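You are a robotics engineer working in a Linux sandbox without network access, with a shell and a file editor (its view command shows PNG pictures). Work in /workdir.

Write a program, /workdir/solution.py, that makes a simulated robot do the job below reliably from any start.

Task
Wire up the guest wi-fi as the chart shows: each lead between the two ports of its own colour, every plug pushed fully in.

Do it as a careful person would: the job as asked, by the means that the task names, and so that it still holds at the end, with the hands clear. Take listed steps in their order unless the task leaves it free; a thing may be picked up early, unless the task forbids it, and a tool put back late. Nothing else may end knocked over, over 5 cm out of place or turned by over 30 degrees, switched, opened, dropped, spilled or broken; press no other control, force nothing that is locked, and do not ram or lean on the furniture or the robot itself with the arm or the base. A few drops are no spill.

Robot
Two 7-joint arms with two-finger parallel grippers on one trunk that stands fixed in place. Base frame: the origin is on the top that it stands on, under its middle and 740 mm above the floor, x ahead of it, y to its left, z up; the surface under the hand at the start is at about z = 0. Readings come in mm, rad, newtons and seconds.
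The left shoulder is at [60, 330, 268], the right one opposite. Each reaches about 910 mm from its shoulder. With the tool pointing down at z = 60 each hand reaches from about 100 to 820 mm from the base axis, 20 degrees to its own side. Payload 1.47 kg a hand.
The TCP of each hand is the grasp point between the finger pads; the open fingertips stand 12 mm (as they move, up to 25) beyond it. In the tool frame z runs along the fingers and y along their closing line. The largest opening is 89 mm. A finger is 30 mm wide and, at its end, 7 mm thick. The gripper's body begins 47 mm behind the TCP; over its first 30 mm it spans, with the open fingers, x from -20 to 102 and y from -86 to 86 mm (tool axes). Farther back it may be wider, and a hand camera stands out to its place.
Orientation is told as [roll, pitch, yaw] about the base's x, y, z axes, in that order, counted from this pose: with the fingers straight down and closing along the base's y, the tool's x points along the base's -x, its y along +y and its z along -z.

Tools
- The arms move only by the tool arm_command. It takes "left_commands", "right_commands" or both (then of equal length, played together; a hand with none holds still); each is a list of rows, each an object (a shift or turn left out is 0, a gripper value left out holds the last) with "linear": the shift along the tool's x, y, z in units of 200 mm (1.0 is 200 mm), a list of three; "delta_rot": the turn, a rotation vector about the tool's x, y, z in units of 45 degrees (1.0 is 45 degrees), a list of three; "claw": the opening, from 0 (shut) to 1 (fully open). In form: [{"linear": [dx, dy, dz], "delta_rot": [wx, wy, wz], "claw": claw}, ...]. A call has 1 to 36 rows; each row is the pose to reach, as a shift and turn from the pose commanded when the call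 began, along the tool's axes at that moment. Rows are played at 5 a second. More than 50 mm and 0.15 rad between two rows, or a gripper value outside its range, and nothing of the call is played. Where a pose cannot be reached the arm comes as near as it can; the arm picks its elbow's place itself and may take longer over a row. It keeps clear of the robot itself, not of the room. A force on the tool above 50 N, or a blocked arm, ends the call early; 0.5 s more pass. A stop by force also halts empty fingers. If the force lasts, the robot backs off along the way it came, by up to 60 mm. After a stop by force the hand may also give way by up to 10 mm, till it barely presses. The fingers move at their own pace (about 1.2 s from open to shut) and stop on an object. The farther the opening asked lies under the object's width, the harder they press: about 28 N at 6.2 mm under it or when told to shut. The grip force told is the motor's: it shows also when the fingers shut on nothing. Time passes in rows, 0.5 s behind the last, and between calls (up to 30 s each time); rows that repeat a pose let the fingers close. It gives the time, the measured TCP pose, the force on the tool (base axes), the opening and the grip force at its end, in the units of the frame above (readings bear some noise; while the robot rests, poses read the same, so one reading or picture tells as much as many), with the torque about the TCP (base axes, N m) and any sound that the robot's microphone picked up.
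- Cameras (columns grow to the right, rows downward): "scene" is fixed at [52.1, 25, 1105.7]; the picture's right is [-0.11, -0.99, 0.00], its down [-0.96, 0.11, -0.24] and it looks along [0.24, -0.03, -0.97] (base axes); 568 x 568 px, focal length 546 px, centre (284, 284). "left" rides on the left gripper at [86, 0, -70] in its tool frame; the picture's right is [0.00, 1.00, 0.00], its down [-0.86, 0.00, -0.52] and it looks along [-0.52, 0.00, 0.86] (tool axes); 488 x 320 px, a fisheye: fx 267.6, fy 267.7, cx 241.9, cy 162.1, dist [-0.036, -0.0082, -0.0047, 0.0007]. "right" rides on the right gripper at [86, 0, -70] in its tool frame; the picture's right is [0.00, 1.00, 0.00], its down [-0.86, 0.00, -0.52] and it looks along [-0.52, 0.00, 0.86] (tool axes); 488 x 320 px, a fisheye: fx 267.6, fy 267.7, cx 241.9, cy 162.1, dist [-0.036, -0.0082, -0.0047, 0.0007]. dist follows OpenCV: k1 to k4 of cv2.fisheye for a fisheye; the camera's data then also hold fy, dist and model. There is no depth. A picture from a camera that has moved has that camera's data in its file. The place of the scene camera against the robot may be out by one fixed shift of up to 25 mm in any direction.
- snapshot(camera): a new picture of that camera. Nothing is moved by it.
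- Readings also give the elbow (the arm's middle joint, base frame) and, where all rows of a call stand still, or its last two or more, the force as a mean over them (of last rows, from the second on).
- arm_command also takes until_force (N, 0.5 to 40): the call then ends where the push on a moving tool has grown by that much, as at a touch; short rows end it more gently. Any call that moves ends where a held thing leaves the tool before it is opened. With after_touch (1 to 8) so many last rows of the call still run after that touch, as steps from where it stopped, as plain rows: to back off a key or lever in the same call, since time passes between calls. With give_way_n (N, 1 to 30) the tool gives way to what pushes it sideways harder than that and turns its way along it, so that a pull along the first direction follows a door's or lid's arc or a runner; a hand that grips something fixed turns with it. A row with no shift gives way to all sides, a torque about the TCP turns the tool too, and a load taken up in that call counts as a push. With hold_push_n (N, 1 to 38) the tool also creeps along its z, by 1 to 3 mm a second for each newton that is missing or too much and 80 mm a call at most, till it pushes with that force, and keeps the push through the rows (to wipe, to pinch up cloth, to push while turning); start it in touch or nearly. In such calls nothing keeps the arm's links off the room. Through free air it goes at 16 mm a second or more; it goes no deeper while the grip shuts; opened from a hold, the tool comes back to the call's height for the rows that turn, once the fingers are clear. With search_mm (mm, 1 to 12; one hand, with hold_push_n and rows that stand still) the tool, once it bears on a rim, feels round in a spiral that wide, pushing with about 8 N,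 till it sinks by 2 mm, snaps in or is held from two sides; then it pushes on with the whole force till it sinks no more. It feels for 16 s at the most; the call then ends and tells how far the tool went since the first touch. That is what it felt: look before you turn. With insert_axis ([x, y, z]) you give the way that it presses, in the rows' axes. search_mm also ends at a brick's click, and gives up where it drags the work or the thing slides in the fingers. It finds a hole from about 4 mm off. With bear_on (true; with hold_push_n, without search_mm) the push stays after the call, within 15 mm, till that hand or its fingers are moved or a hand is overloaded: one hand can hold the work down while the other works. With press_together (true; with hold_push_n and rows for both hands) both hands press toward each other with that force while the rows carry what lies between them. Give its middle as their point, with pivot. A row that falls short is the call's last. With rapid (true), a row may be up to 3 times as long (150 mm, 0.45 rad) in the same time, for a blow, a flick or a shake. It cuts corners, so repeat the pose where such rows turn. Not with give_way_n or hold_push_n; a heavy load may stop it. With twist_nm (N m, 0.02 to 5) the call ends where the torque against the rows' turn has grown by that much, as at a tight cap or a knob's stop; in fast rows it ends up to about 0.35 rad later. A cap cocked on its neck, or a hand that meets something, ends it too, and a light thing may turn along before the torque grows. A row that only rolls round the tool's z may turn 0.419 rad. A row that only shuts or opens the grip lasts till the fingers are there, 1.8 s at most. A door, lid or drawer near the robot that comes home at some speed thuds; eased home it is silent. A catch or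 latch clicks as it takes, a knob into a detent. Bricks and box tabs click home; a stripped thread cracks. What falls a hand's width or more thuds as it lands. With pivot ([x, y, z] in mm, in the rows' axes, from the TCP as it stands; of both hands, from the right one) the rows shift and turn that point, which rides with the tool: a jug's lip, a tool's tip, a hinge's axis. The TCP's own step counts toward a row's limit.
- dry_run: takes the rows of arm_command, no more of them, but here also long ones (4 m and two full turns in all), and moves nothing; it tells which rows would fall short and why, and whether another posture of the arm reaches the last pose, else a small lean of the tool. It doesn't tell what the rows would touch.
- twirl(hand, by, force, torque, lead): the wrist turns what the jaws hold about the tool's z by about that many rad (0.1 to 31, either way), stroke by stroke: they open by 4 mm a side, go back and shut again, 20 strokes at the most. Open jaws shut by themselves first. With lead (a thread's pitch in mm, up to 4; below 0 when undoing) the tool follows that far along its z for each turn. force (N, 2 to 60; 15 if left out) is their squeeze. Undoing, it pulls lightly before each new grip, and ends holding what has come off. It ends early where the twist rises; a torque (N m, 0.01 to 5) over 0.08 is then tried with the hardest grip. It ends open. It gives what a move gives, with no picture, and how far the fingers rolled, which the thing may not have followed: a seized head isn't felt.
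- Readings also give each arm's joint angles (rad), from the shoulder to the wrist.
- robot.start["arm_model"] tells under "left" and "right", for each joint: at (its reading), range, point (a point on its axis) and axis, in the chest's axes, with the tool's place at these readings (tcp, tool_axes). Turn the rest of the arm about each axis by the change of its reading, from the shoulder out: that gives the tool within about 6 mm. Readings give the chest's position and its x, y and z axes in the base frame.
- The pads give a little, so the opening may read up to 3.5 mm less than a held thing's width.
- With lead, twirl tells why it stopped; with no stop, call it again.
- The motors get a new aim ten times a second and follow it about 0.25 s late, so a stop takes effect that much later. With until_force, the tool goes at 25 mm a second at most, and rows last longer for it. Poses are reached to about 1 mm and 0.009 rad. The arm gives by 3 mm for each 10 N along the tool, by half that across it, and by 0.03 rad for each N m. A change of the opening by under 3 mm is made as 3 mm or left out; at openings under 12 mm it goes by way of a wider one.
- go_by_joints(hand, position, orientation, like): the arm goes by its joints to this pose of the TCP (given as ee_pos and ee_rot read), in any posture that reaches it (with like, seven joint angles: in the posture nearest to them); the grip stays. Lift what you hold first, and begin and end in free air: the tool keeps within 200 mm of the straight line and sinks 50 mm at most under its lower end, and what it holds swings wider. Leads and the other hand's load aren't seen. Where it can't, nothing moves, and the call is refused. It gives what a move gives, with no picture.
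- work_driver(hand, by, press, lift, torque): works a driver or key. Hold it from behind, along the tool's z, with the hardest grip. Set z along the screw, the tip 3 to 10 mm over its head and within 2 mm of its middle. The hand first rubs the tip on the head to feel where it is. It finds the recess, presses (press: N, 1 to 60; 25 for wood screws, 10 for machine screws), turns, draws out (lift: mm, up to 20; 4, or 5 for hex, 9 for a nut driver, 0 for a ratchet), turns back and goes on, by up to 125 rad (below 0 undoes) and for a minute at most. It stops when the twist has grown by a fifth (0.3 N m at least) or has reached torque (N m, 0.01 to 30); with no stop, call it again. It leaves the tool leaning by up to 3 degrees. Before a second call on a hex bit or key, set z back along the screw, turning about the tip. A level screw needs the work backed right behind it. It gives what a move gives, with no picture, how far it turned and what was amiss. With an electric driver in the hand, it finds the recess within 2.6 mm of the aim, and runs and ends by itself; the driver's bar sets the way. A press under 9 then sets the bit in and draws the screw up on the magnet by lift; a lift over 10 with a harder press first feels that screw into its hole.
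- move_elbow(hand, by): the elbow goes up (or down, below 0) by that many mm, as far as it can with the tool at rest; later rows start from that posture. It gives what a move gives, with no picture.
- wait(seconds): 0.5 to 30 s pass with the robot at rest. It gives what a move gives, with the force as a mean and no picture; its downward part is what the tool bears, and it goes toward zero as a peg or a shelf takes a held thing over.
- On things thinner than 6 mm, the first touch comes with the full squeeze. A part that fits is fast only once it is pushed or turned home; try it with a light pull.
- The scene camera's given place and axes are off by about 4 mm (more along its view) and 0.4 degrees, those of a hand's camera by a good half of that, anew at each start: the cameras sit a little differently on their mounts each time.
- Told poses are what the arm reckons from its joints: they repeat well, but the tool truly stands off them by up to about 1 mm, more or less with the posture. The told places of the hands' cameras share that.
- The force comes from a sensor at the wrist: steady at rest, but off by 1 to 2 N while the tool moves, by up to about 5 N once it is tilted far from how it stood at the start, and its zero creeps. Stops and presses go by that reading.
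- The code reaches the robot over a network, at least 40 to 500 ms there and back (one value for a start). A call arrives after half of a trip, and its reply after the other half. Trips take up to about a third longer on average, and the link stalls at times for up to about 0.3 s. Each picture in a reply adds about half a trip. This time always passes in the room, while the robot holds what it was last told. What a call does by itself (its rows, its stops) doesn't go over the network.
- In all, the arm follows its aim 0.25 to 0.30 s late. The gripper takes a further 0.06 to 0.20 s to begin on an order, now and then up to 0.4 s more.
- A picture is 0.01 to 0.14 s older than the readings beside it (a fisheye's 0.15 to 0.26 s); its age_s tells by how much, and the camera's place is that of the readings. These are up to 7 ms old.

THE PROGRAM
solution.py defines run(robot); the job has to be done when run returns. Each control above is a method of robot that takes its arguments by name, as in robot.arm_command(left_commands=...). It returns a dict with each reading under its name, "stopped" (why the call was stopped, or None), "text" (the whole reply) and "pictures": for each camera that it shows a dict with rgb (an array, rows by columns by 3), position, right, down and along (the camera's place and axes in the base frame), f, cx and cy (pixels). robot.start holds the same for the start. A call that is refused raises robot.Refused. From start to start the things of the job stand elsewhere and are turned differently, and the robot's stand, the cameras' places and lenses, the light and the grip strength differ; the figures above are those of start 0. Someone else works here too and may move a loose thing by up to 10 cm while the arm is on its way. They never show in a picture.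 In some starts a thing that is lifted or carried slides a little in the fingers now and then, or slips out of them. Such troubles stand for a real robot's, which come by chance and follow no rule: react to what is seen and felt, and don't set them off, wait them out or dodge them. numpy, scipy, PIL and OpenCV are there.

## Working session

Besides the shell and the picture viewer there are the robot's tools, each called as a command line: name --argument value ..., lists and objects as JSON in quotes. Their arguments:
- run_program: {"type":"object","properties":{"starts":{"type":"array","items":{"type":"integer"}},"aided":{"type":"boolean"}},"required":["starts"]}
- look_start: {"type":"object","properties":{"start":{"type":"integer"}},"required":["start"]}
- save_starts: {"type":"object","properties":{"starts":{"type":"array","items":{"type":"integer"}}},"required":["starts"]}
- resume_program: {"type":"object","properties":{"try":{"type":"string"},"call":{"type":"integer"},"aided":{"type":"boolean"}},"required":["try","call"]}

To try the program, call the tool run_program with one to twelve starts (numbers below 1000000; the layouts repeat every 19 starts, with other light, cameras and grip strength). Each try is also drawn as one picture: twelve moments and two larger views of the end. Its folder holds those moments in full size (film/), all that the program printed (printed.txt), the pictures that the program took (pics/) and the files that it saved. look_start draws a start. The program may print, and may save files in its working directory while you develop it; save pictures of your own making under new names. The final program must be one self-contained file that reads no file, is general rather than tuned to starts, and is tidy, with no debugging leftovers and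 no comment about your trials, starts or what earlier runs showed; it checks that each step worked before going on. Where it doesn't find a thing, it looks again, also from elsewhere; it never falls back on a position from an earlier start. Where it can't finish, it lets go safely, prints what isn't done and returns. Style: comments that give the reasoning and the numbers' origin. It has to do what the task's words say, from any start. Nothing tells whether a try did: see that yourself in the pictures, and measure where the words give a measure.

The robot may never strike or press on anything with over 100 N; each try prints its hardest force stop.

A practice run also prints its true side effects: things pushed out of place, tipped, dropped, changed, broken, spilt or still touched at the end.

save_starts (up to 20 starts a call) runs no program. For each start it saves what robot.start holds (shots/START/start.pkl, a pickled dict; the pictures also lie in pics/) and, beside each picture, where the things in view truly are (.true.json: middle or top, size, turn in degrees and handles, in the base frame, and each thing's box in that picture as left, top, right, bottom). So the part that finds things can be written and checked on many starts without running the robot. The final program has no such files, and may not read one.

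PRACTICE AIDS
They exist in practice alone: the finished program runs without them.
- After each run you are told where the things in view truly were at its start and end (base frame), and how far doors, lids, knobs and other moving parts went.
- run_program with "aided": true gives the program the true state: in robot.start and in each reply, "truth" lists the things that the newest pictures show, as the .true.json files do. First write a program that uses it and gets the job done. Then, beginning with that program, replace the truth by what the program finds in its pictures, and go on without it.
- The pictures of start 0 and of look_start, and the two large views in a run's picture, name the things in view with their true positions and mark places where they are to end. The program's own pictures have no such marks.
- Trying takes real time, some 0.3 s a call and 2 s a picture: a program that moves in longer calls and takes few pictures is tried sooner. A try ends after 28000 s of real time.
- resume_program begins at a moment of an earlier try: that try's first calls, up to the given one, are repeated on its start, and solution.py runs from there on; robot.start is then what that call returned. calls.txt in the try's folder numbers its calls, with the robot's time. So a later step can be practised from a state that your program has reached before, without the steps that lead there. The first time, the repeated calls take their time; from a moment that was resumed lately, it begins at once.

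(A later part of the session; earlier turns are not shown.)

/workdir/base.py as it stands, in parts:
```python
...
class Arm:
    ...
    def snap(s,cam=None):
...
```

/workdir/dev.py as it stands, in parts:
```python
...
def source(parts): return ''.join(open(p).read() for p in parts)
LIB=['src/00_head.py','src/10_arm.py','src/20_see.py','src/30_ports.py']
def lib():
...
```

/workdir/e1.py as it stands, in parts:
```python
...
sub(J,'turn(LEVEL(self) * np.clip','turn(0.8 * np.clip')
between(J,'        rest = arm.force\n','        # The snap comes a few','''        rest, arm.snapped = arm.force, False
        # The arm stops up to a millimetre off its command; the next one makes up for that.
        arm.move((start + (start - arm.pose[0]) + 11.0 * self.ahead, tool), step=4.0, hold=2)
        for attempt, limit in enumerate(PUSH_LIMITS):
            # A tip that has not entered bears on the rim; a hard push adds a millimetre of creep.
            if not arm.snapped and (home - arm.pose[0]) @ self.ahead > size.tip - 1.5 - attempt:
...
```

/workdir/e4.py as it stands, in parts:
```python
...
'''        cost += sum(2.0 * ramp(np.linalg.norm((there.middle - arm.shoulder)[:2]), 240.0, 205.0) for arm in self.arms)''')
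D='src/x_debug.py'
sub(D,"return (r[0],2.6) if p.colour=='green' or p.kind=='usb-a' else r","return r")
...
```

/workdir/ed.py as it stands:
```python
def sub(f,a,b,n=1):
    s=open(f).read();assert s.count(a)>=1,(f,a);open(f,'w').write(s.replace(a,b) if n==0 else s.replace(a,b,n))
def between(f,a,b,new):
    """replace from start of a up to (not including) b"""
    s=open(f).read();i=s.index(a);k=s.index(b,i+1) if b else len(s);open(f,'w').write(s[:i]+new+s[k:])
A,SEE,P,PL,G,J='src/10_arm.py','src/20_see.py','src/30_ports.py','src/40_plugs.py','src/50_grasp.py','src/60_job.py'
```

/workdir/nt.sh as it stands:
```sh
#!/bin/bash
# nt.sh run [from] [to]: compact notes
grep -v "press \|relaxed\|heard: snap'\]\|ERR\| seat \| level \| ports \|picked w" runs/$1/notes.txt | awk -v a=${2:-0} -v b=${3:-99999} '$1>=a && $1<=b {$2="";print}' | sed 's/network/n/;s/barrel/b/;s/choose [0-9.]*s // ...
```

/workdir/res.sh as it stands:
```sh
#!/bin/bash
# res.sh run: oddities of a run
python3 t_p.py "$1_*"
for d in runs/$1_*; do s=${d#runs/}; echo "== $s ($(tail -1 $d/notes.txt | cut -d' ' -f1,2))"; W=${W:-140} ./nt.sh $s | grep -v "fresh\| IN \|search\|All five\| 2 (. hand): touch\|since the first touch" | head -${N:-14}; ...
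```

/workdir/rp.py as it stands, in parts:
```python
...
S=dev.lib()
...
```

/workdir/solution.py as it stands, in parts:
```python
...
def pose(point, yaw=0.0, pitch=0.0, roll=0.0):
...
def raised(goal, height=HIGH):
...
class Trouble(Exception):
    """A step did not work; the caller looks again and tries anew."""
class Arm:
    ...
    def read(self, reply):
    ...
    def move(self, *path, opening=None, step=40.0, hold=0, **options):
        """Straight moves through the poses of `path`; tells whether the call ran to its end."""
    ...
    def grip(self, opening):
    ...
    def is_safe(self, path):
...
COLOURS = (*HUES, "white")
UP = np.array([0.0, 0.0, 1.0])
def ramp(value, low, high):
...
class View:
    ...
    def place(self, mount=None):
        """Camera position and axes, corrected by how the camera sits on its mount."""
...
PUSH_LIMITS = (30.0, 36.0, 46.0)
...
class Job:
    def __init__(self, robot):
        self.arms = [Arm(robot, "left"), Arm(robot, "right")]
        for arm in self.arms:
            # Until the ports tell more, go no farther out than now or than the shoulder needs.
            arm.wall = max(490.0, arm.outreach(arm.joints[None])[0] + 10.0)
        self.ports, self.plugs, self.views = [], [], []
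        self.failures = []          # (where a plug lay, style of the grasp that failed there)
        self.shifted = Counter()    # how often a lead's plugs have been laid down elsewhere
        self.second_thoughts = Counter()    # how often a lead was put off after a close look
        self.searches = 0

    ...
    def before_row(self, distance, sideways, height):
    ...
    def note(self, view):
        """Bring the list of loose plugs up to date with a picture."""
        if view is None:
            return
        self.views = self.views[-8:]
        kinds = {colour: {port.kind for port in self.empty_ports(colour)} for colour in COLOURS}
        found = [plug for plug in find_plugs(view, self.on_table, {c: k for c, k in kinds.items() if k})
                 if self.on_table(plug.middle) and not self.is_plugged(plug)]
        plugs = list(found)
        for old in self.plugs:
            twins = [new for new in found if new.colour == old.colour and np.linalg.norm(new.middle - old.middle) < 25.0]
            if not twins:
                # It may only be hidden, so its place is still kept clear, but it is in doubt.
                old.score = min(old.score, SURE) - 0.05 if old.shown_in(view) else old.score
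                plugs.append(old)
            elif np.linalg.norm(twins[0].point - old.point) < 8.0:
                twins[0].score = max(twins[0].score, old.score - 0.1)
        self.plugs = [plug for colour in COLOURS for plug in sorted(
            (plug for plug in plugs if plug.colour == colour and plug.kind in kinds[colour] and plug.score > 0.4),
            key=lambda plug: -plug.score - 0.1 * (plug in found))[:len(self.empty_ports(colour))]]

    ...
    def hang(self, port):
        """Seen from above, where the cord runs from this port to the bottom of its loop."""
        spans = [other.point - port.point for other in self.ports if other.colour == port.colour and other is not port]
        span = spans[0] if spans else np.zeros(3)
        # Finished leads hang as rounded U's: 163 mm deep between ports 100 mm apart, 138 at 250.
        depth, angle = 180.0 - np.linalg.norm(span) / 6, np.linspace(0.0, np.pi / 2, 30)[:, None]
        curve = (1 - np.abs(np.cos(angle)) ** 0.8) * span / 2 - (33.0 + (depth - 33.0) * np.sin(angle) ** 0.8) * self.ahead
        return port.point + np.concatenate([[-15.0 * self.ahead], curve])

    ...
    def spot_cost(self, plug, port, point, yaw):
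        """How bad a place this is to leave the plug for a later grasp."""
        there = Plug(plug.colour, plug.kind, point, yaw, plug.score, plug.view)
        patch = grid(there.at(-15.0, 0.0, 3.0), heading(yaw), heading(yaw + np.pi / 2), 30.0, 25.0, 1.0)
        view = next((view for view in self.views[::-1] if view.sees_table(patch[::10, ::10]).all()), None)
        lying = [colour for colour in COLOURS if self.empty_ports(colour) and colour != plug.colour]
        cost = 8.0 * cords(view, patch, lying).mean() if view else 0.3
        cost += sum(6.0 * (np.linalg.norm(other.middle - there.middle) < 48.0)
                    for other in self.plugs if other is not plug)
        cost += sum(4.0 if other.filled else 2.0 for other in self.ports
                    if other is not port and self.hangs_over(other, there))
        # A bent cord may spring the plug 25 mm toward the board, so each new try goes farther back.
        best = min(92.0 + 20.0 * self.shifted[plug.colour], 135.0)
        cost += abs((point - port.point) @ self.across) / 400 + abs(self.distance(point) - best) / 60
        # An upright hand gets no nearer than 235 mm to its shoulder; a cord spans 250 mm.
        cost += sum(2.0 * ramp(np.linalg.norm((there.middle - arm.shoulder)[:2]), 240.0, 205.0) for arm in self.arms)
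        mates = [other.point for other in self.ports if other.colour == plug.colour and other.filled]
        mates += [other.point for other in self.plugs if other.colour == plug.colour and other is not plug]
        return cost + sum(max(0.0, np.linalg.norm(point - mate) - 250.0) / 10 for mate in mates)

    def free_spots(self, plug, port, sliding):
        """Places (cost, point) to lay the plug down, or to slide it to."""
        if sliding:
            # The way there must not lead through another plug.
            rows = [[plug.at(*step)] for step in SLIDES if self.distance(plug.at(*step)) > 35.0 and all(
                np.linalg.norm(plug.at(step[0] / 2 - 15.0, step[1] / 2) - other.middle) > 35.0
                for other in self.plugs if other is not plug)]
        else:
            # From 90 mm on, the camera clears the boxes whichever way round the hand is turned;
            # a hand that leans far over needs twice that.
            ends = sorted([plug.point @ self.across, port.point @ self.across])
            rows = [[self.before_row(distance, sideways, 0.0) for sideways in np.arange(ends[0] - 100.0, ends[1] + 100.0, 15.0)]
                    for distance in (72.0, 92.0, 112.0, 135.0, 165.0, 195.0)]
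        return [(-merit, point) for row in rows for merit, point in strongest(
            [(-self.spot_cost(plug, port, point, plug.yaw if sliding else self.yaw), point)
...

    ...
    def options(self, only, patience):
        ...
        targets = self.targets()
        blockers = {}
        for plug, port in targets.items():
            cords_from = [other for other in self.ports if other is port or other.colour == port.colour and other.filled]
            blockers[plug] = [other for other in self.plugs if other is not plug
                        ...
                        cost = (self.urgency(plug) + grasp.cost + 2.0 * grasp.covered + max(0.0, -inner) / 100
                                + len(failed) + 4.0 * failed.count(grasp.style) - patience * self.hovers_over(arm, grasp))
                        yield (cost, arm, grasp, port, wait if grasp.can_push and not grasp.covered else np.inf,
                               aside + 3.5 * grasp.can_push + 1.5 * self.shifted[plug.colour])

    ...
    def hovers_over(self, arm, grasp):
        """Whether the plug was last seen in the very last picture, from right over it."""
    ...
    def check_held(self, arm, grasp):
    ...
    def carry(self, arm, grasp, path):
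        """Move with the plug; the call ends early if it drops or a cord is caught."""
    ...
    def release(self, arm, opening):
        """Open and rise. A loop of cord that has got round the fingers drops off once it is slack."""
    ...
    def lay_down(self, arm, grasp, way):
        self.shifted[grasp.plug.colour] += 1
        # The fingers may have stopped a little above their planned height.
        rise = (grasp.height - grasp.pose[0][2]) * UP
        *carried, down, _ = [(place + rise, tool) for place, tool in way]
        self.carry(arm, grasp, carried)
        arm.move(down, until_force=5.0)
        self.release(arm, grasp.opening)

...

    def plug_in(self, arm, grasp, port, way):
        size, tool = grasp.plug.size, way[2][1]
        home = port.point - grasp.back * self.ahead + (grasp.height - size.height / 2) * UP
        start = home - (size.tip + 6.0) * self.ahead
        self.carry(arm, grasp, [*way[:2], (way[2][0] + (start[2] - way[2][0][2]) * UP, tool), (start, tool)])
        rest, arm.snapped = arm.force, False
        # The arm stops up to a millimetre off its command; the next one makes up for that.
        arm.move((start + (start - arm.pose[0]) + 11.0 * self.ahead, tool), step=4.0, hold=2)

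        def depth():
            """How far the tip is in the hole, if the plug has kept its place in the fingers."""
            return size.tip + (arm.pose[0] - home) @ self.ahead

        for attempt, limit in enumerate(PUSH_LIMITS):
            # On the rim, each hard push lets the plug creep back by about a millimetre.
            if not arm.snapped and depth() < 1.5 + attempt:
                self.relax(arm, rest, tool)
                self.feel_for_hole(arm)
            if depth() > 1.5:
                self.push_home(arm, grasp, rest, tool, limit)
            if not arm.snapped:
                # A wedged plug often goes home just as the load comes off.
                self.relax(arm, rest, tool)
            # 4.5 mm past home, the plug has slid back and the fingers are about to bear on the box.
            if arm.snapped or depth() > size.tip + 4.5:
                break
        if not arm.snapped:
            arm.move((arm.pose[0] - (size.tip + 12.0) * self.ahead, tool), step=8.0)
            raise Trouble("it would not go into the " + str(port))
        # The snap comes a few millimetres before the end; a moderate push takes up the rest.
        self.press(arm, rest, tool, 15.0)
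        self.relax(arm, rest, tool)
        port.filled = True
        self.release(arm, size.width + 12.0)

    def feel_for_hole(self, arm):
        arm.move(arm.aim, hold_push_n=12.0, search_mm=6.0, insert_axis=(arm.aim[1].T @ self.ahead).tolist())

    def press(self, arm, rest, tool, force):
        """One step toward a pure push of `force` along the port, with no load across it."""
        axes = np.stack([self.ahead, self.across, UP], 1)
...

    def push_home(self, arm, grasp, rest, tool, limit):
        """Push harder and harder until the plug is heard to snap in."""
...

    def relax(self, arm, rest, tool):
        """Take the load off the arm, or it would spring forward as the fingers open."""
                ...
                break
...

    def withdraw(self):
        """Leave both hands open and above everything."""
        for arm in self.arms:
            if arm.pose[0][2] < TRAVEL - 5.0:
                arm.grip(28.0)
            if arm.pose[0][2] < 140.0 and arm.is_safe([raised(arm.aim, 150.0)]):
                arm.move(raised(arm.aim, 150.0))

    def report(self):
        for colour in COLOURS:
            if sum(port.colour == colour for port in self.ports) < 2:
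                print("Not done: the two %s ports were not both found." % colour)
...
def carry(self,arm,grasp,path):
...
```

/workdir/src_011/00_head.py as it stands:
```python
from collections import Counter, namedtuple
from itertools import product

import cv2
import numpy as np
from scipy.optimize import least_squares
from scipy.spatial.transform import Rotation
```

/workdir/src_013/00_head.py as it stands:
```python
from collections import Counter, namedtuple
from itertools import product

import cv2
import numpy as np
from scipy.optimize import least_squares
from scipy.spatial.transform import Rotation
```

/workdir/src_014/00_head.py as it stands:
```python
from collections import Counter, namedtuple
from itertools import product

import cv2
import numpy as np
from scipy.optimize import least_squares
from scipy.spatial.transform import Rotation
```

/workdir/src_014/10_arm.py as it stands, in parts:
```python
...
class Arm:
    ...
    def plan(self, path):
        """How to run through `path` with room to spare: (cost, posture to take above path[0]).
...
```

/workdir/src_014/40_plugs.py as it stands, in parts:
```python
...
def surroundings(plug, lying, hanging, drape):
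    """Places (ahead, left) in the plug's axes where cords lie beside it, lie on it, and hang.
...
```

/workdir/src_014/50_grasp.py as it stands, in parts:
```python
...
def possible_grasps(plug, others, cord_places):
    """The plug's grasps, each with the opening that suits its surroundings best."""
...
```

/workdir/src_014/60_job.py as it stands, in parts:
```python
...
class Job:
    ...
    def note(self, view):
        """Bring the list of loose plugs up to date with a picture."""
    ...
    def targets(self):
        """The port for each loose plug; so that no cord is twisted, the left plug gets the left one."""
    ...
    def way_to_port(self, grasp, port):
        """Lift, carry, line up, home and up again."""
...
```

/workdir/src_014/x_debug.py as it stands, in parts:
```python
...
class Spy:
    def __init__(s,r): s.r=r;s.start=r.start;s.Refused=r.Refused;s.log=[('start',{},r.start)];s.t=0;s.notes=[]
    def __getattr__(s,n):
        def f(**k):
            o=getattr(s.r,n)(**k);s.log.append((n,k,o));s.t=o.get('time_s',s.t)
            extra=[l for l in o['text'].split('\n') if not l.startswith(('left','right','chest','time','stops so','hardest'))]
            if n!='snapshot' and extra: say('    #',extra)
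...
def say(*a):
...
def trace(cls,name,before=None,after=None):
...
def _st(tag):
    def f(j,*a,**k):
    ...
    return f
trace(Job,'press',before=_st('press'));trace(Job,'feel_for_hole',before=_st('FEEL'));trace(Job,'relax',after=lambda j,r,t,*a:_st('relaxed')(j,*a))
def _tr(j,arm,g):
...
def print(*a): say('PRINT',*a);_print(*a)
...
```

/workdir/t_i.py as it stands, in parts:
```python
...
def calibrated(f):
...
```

```bash
cd /workdir; cat > e5.py <<'E'
from ed import *
between(J,'    def plug_in(self','    def feel_for_hole','''    def plug_in(self, arm, grasp, port, way):
        size, tool = grasp.plug.size, way[2][1]
        home = port.point - grasp.back * self.ahead + (grasp.height - size.height / 2) * UP
        start = home - (size.tip + 6.0) * self.ahead
        self.carry(arm, grasp, [*way[:2], (way[2][0] + (start[2] - way[2][0][2]) * UP, tool), (start, tool)])
        rest, arm.snapped = arm.force, False
        # The arm stops up to a millimetre off its command; the next one makes up for that.
        arm.move((start + (start - arm.pose[0]) + 11.0 * self.ahead, tool), step=4.0, hold=2)
        if not self.latch(arm, grasp, rest, (home, tool)):
            arm.move((arm.pose[0] - (size.tip + 12.0) * self.ahead, tool), step=8.0)
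            raise Trouble("it would not go into the " + str(port))
        self.seat(arm, rest, tool)
        port.filled = True
        self.release(arm, size.width + 12.0)

    def latch(self, arm, grasp, rest, goal):
        """From the mouth of the port, work the plug in; tells whether it was heard to snap."""
        home, tool = goal

        def to_go():
            return (home - arm.pose[0]) @ self.ahead

        rim = grasp.plug.size.tip - 1.5
        for attempt, limit in enumerate(PUSH_LIMITS):
            # Even a wedged plug gets to the latch, 5 mm from home, once it has been pushed.
            if not arm.snapped and to_go() > (5.5 if attempt else rim):
                self.relax(arm, rest, tool)
                arm.move(arm.aim, hold_push_n=12.0, search_mm=6.0,
                         insert_axis=(arm.aim[1].T @ self.ahead).tolist())
            # Still on the rim, or slid back so far that the fingers are about to bear on the box:
            # the plug sits badly in them, and more force would not help.
            if arm.snapped or not -4.5 < to_go() < rim:
                break
            for force in [*np.arange(12.0, limit, 6.0), limit, limit]:
                if not arm.snapped:
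                    self.press(arm, rest, tool, force)
                    self.check_held(arm, grasp)
            if not arm.snapped:
                # A wedged plug often goes home just as the load comes off.
                self.relax(arm, rest, tool)
        return arm.snapped

    def seat(self, arm, rest, tool):
        """The snap comes some 2 mm before the end; a firm push takes up the rest."""
        for force in (14.0, 22.0, PUSH_LIMITS[0]):
            self.press(arm, rest, tool, force)
        self.relax(arm, rest, tool)

''')
between(J,'    def feel_for_hole','    def press(self','')
between(J,'    def push_home','    def relax','')
sub(J,'''                    rest, arm.snapped = arm.force, False
                    self.push_home(arm, grasp, rest, grasp.pose[1], PUSH_LIMITS[0])
                    self.relax(arm, rest, grasp.pose[1])
''','''                    rest = arm.force
                    # A loose plug spends the first push on its way to the latch.
                    for _ in range(2):
                        self.seat(arm, rest, grasp.pose[1])
''')
between(J,'    def withdraw','    def report','''    def withdraw(self):
        """Leave both hands empty and well above everything."""
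        for arm in self.arms:
            if arm.width < 20.0:
                arm.grip(28.0)
            for height in (230.0, 190.0, 150.0):
                if arm.is_safe([raised(arm.aim, height)]):
                    arm.move(raised(arm.aim, height), until_force=15.0)
                    break

''')
sub('src/00_head.py','from collections','''"""Plug five coloured leads into the ports of their own colours.

1. The hand cameras find the row of boxes and measure all ten ports. The same pictures tell
   how each camera sits on its mount, which makes the ports good to under a millimetre.
2. The loose plugs are found by their outlines. Of all ways to take one, the cheapest is
   chosen that keeps the arm off the walls and hangs no cord over a plug still to be taken.
   A plug that cannot go straight to its port is first laid down in a better place.
3. Each plug is looked at again from right above, gripped, checked by its width, and pushed
   into its port under force control until it is heard to snap in.
4. At the end every port is looked at, and a plug that seems loose is pressed again.

Lengths are in mm, angles in rad and forces in N, all in the robot's base frame.
"""
from collections''')
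D='src/x_debug.py'
sub(D,"trace(Job,'feel_for_hole',before=_st('FEEL'));","")
sub(D,"    def __getattr__(s,n):\n        def f(**k):\n","    def __getattr__(s,n):\n        def f(**k):\n            if 'search_mm' in k: say('  FEEL')\n")
E
python3 e5.py; python3 dev.py; awk 'length>120{print FILENAME": "FNR": "length}' solution.py; wc -l solution.py; python3 - <<'E'
import ast,re
s=open('/workdir/solution.py').read();t=ast.parse(s)
names=[n.name for n in ast.walk(t) if isinstance(n,(ast.FunctionDef,ast.ClassDef))]+[x.id for n in t.body if isinstance(n,ast.Assign) for tg in n.targets for x in ast.walk(tg) if isinstance(x,ast.Name)]
print('unused:',[n for n in set(names) if len(re.findall(r'\b'+n+r'\b',s))<2])
print([l for l in s.split('\n') if re.search(r'trial|start \d|earlier|debug|open\(',l)])
E
```

```text
solution.py: 1012: 121
solution.py: 1082: 123
solution.py: 1141: 128
solution.py: 1172: 121
solution.py: 1191: 122
1506 solution.py
unused: ['__str__']
['        """Go to one of several poses; earlier ones are better, and so are easier ones."""']
```

```bash
cd /workdir; cat > e6.py <<'E'
from ed import *
sub(J,'''            twins = [new for new in found if new.colour == old.colour and np.linalg.norm(new.middle - old.middle) < 25.0]''',
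'''            twins = [new for new in found
                     if new.colour == old.colour and np.linalg.norm(new.middle - old.middle) < 25.0]''')
sub(J,'''        curve = (1 - np.abs(np.cos(angle)) ** 0.8) * span / 2 - (33.0 + (depth - 33.0) * np.sin(angle) ** 0.8) * self.ahead
''','''        curve = ((1 - np.abs(np.cos(angle)) ** 0.8) * span / 2
                 - (33.0 + (depth - 33.0) * np.sin(angle) ** 0.8) * self.ahead)
''')
sub(J,'''            rows = [[self.before_row(distance, sideways, 0.0) for sideways in np.arange(ends[0] - 100.0, ends[1] + 100.0, 15.0)]
''','''            along = np.arange(ends[0] - 100.0, ends[1] + 100.0, 15.0)
            rows = [[self.before_row(distance, sideways, 0.0) for sideways in along]
''')
sub(J,'''            cords_from = [other for other in self.ports if other is port or other.colour == port.colour and other.filled]''',
'''            cords_from = [end for end in self.ports if end is port or end.colour == port.colour and end.filled]''')
sub(J,'''                        yield (cost, arm, grasp, port, wait if grasp.can_push and not grasp.covered else np.inf,''','''                        yield (cost, arm, grasp, port, wait if grasp.can_push and not grasp.covered else np.inf,''')
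sub(J,'''                                + len(failed) + 4.0 * failed.count(grasp.style) - patience * self.hovers_over(arm, grasp))''',
'''                                + len(failed) + 4.0 * failed.count(grasp.style)
                                - patience * self.hovers_over(arm, grasp))''')
E
python3 e6.py; python3 dev.py; awk 'length>120{print FILENAME": "FNR": "length}' solution.py; python3 dev.py src/x_debug.py; python3 -c "import ast;ast.parse(open('solution.py').read())"
```

```text
(no output)
```

run_program --starts '[20010,20015,20023,20024]'

```text
start 20010: the program ran to its end; ended at 704 s after 309 calls; force stops 0; side effects: none; picture: runs/016_start20010/film.png
truly, at the start (base frame, mm): green lead middle [128.0, 126.0, 3.0]; green plug middle [222.0, 191.0, 7.0], turned -86.0 degrees; green plug middle [230.0, 72.0, 7.0], turned -86.0 degrees; yellow lead middle [260.0, 44.0, 4.0]; yellow plug middle [373.0, 42.0, 7.0], turned -120.0 degrees; yellow plug middle [313.0, -62.0, 7.0], turned -120.0 degrees; blue lead middle [240.0, -73.0, 3.0]; blue plug middle [353.0, -19.0, 7.0], turned -98.0 degrees; blue plug middle [332.0, -157.0, 7.0], turned -98.0 degrees; red lead middle [253.0, -283.0, 3.0]; red plug middle [357.0, -196.0, 6.0], turned -86.0 degrees; red plug middle [367.0, -356.0, 6.0], turned -86.0 degrees; white lead middle [215.0, -516.0, 3.0]; white plug middle [301.0, -433.0, 5.0], turned -79.0 degrees; white plug middle [327.0, -560.0, 5.0], turned -79.0 degrees
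truly, at the end (base frame, mm): green lead middle [313.0, 226.0, 27.0]; green plug middle [408.0, 280.0, 50.0], turned -90.0 degrees; green plug middle [408.0, 180.0, 50.0], turned -89.0 degrees; yellow lead middle [310.0, 57.0, 32.0]; yellow plug middle [408.0, 100.0, 50.0], turned -90.0 degrees; yellow plug middle [408.0, 0.0, 50.0], turned -90.0 degrees; blue lead middle [310.0, -155.0, 26.0]; blue plug middle [408.0, -75.0, 50.0], turned -91.0 degrees; blue plug middle [408.0, -235.0, 50.0], turned -91.0 degrees; red lead middle [313.0, -269.0, 29.0]; red plug middle [407.0, -145.0, 50.0], turned -89.0 degrees; red plug middle [406.0, -395.0, 50.0], turned -91.0 degrees; white lead middle [312.0, -384.0, 32.0]; white plug middle [406.0, -295.0, 50.0], turned -90.0 degrees; white plug middle [406.0, -475.0, 50.0], turned -90.0 degrees
All five leads are plugged in.

start 20015: the program ran to its end; ended at 677 s after 296 calls; force stops 0; side effects: none; picture: runs/016_start20015/film.png
truly, at the start (base frame, mm): green lead middle [232.0, 412.0, 3.0]; green plug middle [347.0, 412.0, 7.0], turned -122.0 degrees; green plug middle [282.0, 307.0, 7.0], turned -123.0 degrees; yellow lead middle [233.0, 262.0, 3.0]; yellow plug middle [293.0, 360.0, 7.0], turned -63.0 degrees; yellow plug middle [348.0, 254.0, 7.0], turned -63.0 degrees; blue lead middle [254.0, 59.0, 3.0]; blue plug middle [372.0, 103.0, 7.0], turned -103.0 degrees; blue plug middle [339.0, -33.0, 7.0], turned -103.0 degrees; red lead middle [233.0, -58.0, 4.0]; red plug middle [311.0, 67.0, 6.0], turned -79.0 degrees; red plug middle [342.0, -90.0, 6.0], turned -79.0 degrees; white lead middle [160.0, -194.0, 3.0]; white plug middle [244.0, -108.0, 5.0], turned -77.0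 degrees; white plug middle [274.0, -235.0, 5.0], turned -77.0 degrees
truly, at the end (base frame, mm): green lead middle [311.0, 431.0, 31.0]; green plug middle [408.0, 480.0, 50.0], turned -91.0 degrees; green plug middle [408.0, 380.0, 50.0], turned -90.0 degrees; yellow lead middle [311.0, 249.0, 30.0]; yellow plug middle [408.0, 300.0, 50.0], turned -90.0 degrees; yellow plug middle [408.0, 200.0, 50.0], turned -89.0 degrees; blue lead middle [310.0, 44.0, 27.0]; blue plug middle [408.0, 125.0, 50.0], turned -89.0 degrees; blue plug middle [408.0, -35.0, 50.0], turned -90.0 degrees; red lead middle [318.0, -84.0, 31.0]; red plug middle [407.0, 55.0, 50.0], turned -89.0 degrees; red plug middle [406.0, -195.0, 50.0], turned -90.0 degrees; white lead middle [313.0, -184.0, 31.0]; white plug middle [406.0, -95.0, 50.0], turned -91.0 degrees; white plug middle [406.0, -275.0, 50.0], turned -90.0 degrees
All five leads are plugged in.

start 20023: the program ran to its end; ended at 662 s after 362 calls; force stops 0; side effects: none; picture: runs/016_start20023/film.png
truly, at the start (base frame, mm): green lead middle [216.0, 348.0, 3.0]; green plug middle [282.0, 442.0, 7.0], turned -66.0 degrees; green plug middle [330.0, 332.0, 7.0], turned -66.0 degrees; yellow lead middle [264.0, 219.0, 9.0]; yellow plug middle [362.0, 277.0, 7.0], turned -92.0 degrees; yellow plug middle [358.0, 157.0, 7.0], turned -92.0 degrees; blue lead middle [216.0, 57.0, 3.0]; blue plug middle [298.0, 153.0, 7.0], turned -75.0 degrees; blue plug middle [334.0, 18.0, 7.0], turned -75.0 degrees; red lead middle [165.0, -136.0, 3.0]; red plug middle [291.0, -88.0, 6.0], turned -106.0 degrees; red plug middle [248.0, -242.0, 6.0], turned -106.0 degrees; white lead middle [260.0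, -316.0, 2.0]; white plug middle [310.0, -196.0, 5.0], turned -64.0 degrees; white plug middle [368.0, -313.0, 5.0], turned -64.0 degrees
truly, at the end (base frame, mm): green lead middle [311.0, 330.0, 32.0]; green plug middle [408.0, 380.0, 50.0], turned -90.0 degrees; green plug middle [408.0, 280.0, 50.0], turned -90.0 degrees; yellow lead middle [313.0, 147.0, 39.0]; yellow plug middle [408.0, 200.0, 50.0], turned -90.0 degrees; yellow plug middle [408.0, 100.0, 50.0], turned -90.0 degrees; blue lead middle [309.0, -55.0, 28.0]; blue plug middle [408.0, 25.0, 50.0], turned -90.0 degrees; blue plug middle [408.0, -135.0, 50.0], turned -91.0 degrees; red lead middle [314.0, -170.0, 30.0]; red plug middle [407.0, -45.0, 50.0], turned -89.0 degrees; red plug middle [406.0, -295.0, 51.0], turned -90.0 degrees; white lead middle [315.0, -300.0, 30.0]; white plug middle [406.0, -195.0, 50.0], turned -90.0 degrees; white plug middle [406.0, -375.0, 50.0], turned -91.0 degrees
All five leads are plugged in.

start 20024: the program ran to its end; ended at 937 s after 445 calls; force stops 0; side effects: none; picture: runs/016_start20024/film.png
truly, at the start (base frame, mm): green lead middle [245.0, 166.0, 3.0]; green plug middle [356.0, 194.0, 7.0], turned -107.0 degrees; green plug middle [322.0, 80.0, 7.0], turned -107.0 degrees; yellow lead middle [154.0, -59.0, 3.0]; yellow plug middle [211.0, 41.0, 7.0], turned -61.0 degrees; yellow plug middle [269.0, -65.0, 7.0], turned -61.0 degrees; blue lead middle [242.0, -8.0, 3.0]; blue plug middle [365.0, 11.0, 7.0], turned -115.0 degrees; blue plug middle [305.0, -116.0, 7.0], turned -115.0 degrees; red lead middle [252.0, -288.0, 3.0]; red plug middle [350.0, -195.0, 6.0], turned -83.0 degrees; red plug middle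 [370.0, -354.0, 6.0], turned -83.0 degrees; white lead middle [129.0, -493.0, 3.0]; white plug middle [175.0, -382.0, 5.0], turned -55.0 degrees; white plug middle [250.0, -488.0, 5.0], turned -55.0 degrees
truly, at the end (base frame, mm): green lead middle [311.0, 230.0, 32.0]; green plug middle [408.0, 280.0, 50.0], turned -90.0 degrees; green plug middle [408.0, 180.0, 50.0], turned -89.0 degrees; yellow lead middle [311.0, 49.0, 31.0]; yellow plug middle [408.0, 100.0, 50.0], turned -90.0 degrees; yellow plug middle [408.0, 0.0, 50.0], turned -89.0 degrees; blue lead middle [310.0, -153.0, 28.0]; blue plug middle [408.0, -75.0, 50.0], turned -90.0 degrees; blue plug middle [408.0, -235.0, 50.0], turned -90.0 degrees; red lead middle [316.0, -274.0, 23.0]; red plug middle [407.0, -145.0, 50.0], turned -89.0 degrees; red plug middle [407.0, -395.0, 50.0], turned -91.0 degrees; white lead middle [313.0, -386.0, 29.0]; white plug middle [406.0, -295.0, 50.0], turned -90.0 degrees; white plug middle [406.0, -475.0, 50.0], turned -90.0 degrees
All five leads are plugged in.
```

```bash
cd /workdir; cp -r src src_016; N=16 W=125 ./res.sh 016 | grep -v "MOVE" ; grep -c MOVE runs/016_*/notes.txt | cut -d: -f2 | tr '\n' ' '; W=125 ./nt.sh 016_start20024 | grep "MOVE\|SLIDE" | grep -v fresh | cut -c1-110
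```

```text
_start20010 [28.4, 28.6] waR 12@-4 wcRf 9@-4 rR 13@-4 bR 10@-4 rR 10@-1 gL 16@-3 yR 12@-2 yR 9@-5 bR 11@-6 gLf 22@-1
_start20015 [28.6, 28.8] gL 11@-1 yL 16@-3 bL 17@-4 bL 9@-5 rR 17@-1 waRf 11@-2 gL 9@-5 yL 17@-5 rL 13@-4 wcRf 13@-1
_start20023 [28.6, 28.8] waR 14@-5 rRf 6@-5 yL 18@-5 bR 15@-1 gL 18@-5 gLf 18@-5 wcRf? 13@-5 rR 34@0 yL 13@-2 bL 9@-4
_start20024 [28.7, 28.6] bR 14@-2 rR 14@-1 rR 10@-2 bR 12@-2 waRf 8@-2 yL 10@-5 gLf 19@-4 yL 10@-5 gLf 9@-4 wcRf 12@-3
== 016_start20010 (309 704)
== 016_start20015 (296 677)
== 016_start20023 (362 662)
218 FEEL
233 R red b [400 -254] yaw -13 sc 0.91 (21,1.3,-0.15,0,F) o25 gc 4.4 cost 10.3 plan 0.0 SLIDE[337 -275]
235 R red b [400 -254] yaw -16 sc 0.91 (46,1.3,0,0,F) o23 gc 6.5 cost 12.3 plan 0.0 SLIDE[315 -266]
== 016_start20024 (445 937)
319 # [" 1 (R hand): touch
389 # [" 1 (R hand): touch
8 6 7 24 149 R yellow n [290 -141] yaw -1 sc 0.85 (-4,1.3,0,0,F) o28 gc 6.0 cost 9.3 plan 0.0 MOVE[326 -1]
182 L green n [361 193] yaw -15 sc 0.96 (21,1.3,0,0,F) o28 gc 0.0 cost 8.5 plan 8.4 MOVE[322 307]
238 L green n [346 308] yaw 17 sc 0.93 (21,1.3,0,0,F) o28 gc 0.0 cost 8.3 plan 6.2 MOVE[281 255]
273 R white usb-c [179 -368] yaw 79 sc 0.99 (12,1.3,-0.6,0.45,F) o43 gc 8.9 cost 12.9 plan 5.1 MOVE[315 -313]
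287 R white usb-c [327 -290] yaw 47 sc 1.00 (-4,1.3,0,0,F) o26 gc 6.1 cost 10.2 plan 2.5 MOVE[326 -258]
287 R white usb-c [327 -290] yaw 47 sc 1.00 (-4,1.3,0,0,F) o26 gc 6.1 cost 10.2 plan 2.5 MOVE[326 -258]
293 R white usb-c [328 -289] yaw 47 sc 1.00 (-4,1.3,0,0,F) o26 gc 6.0 cost 9.5 plan 0.0 MOVE[326 -258]
306 R white usb-c [318 -252] yaw 40 sc 0.84 (3,1.3,0,0,F) o26 gc 6.5 cost 13.5 plan 4.9 MOVE[319 -290]
323 R white usb-c [321 -296] yaw 32 sc 0.86 (-4,1.3,0,0,F) o26 gc 6.0 cost 15.0 plan 6.5 MOVE[326 -261]
328 R white usb-c [317 -298] yaw 32 sc 0.95 (3,1.3,0,0,F) o26 gc 7.7 cost 17.0 plan 8.9 MOVE[319 -263]
339 R white usb-c [323 -258] yaw 38 sc 0.88 (-4,1.3,0,0,F) o26 gc 6.0 cost 15.9 plan 4.8 MOVE[326 -290]
356 R white usb-c [320 -305] yaw 34 sc 0.92 (3,1.3,0,0,F) o22 gc 5.7 cost 17.4 plan 6.1 MOVE[319 -270]
363 R white usb-c [319 -306] yaw 36 sc 0.94 (-4,1.3,0,0,F) o22 gc 7.4 cost 19.0 plan 6.1 MOVE[326 -271]
376 R white usb-c [322 -266] yaw 37 sc 0.88 (-4,1.3,0,0,F) o26 gc 6.0 cost 19.0 plan 4.1 MOVE[346 -290]
393 R white usb-c [319 -311] yaw 30 sc 0.85 (3,1.3,0,0,F) o22 gc 5.9 cost 19.2 plan 0.0 MOVE[299 -411]
397 R white usb-c [316 -313] yaw 29 sc 0.93 (-4,1.3,0,0,F) o26 gc 7.5 cost 20.5 plan 0.0 MOVE[306 -413]
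```

View /workdir/runs/016_start20024/film.png

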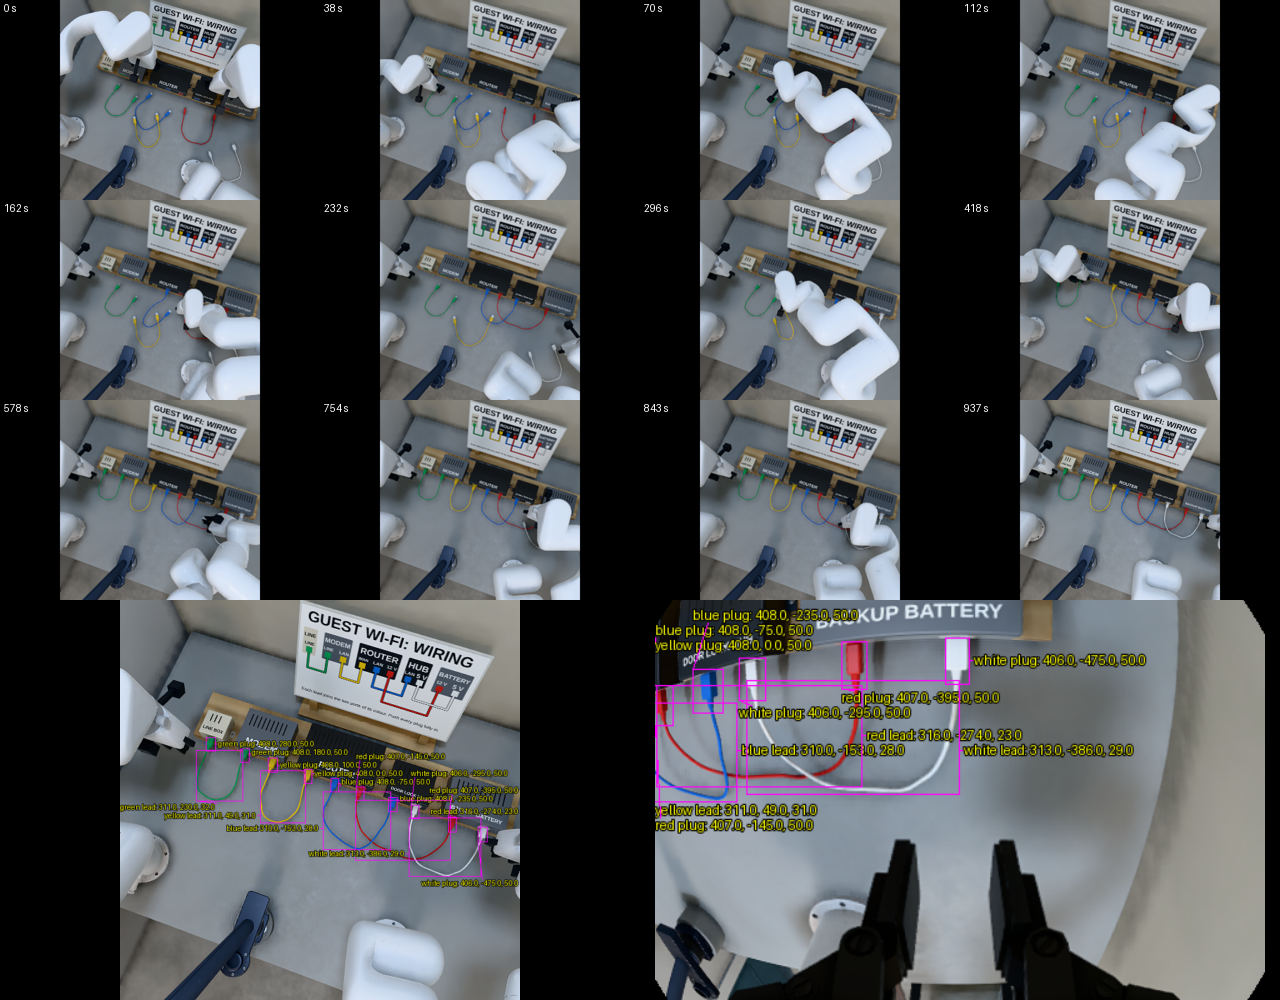

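```bash
cd /workdir; cat > t_o.py <<'E'
# options at a hover picture: t_o.py run colour k...
from t_i import *
import cv2
j,V,L=calibrated(f'runs/{sys.argv[1]}/log.pkl');T=[]
for p in j.ports: p.filled=not(p.kind=='usb-c')
for k in map(int,sys.argv[2:]):
    v=next(v for v in V if v.k>=k);j.plugs=[];j.views=[v];j.note(v);p=j.plugs[0]
    for a in j.arms: a.read([o for n,kw,o in L[:v.k+1] if n!='snapshot'][-1]);a.aim=a.pose
    port=j.targets()[p];sur=j.surroundings(p);out=[]
    for g in S.possible_grasps(p,[],sur):
        if g.can_push: out.append('%s c%.1f cov%d plan%d'%(g.style[1::3],g.cost,g.covered,bool(v.arm.plan([g.hover,g.pose,*j.way_to_port(g,port)]))))
    print(v.k,p.point.round(),round(np.degrees(p.yaw)),out)
    im=cv2.resize(v.picture['rgb'][...,::-1],None,fx=1,fy=1);T.append(im)
cv2.imwrite('view/a.png',np.hstack(T))
E
python3 t_o.py 016_start20024 312 345 382
```

```text
313 [ 318. -254.    0.] 39 ['(1.3, False) c8.5 cov1 plan0', '(4.8, False) c10.5 cov1 plan0', '(1.3, True) c8.5 cov1 plan1', '(4.8, True) c10.5 cov1 plan1']
346 [ 322. -259.    0.] 39 ['(1.3, False) c2.9 cov1 plan0', '(4.8, False) c4.9 cov1 plan0', '(1.3, True) c2.9 cov1 plan1', '(4.8, True) c4.9 cov1 plan1']
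383 [ 321. -267.    0.] 37 ['(1.3, False) c8.5 cov1 plan0', '(4.8, False) c10.5 cov1 plan0', '(1.3, True) c8.5 cov1 plan1', '(4.8, True) c10.5 cov1 plan1']
```

View /workdir/view/a.png

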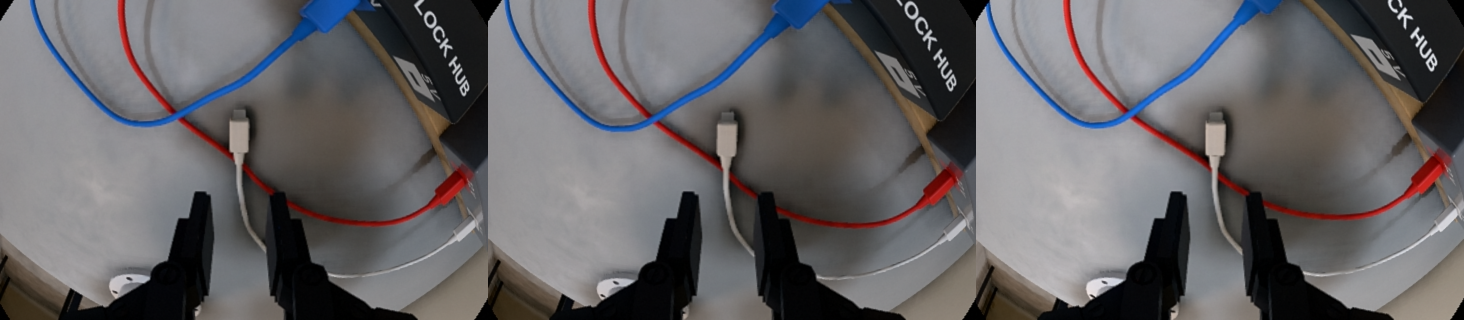

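```bash
cd /workdir; cat > e7.py <<'E'
from ed import *
sub(J,'''        self.shifted = Counter()    # how often a lead's plugs have been laid down elsewhere
''','''        self.laid = {colour: [] for colour in COLOURS}      # where a lead's plugs have been laid down
''')
sub(J,'''        best = min(92.0 + 20.0 * self.shifted[plug.colour], 135.0)
''','''        # A place from which a plug had to be moved again is not likely to do better next time.
        tried = self.laid[plug.colour]
        best = min(92.0 + 20.0 * len(tried), 135.0)
        cost += sum(2.0 * ramp(np.linalg.norm((there.middle - place)[:2]), 70.0, 25.0) for place in tried)
''')
sub(J,'1.5 * self.shifted[plug.colour])','1.5 * len(self.laid[plug.colour]))')
sub(J,'''        self.shifted[grasp.plug.colour] += 1
''','')
sub(J,'''        self.carry(arm, grasp, carried)
''','''        self.laid[grasp.plug.colour].append(down[0])
        self.carry(arm, grasp, carried)
''')
E
python3 e7.py; grep -n shifted src/*.py; python3 dev.py src/x_debug.py src/x_faults.py; python3 -c "import ast;ast.parse(open('solution.py').read())"
```

```text
(no output)
```

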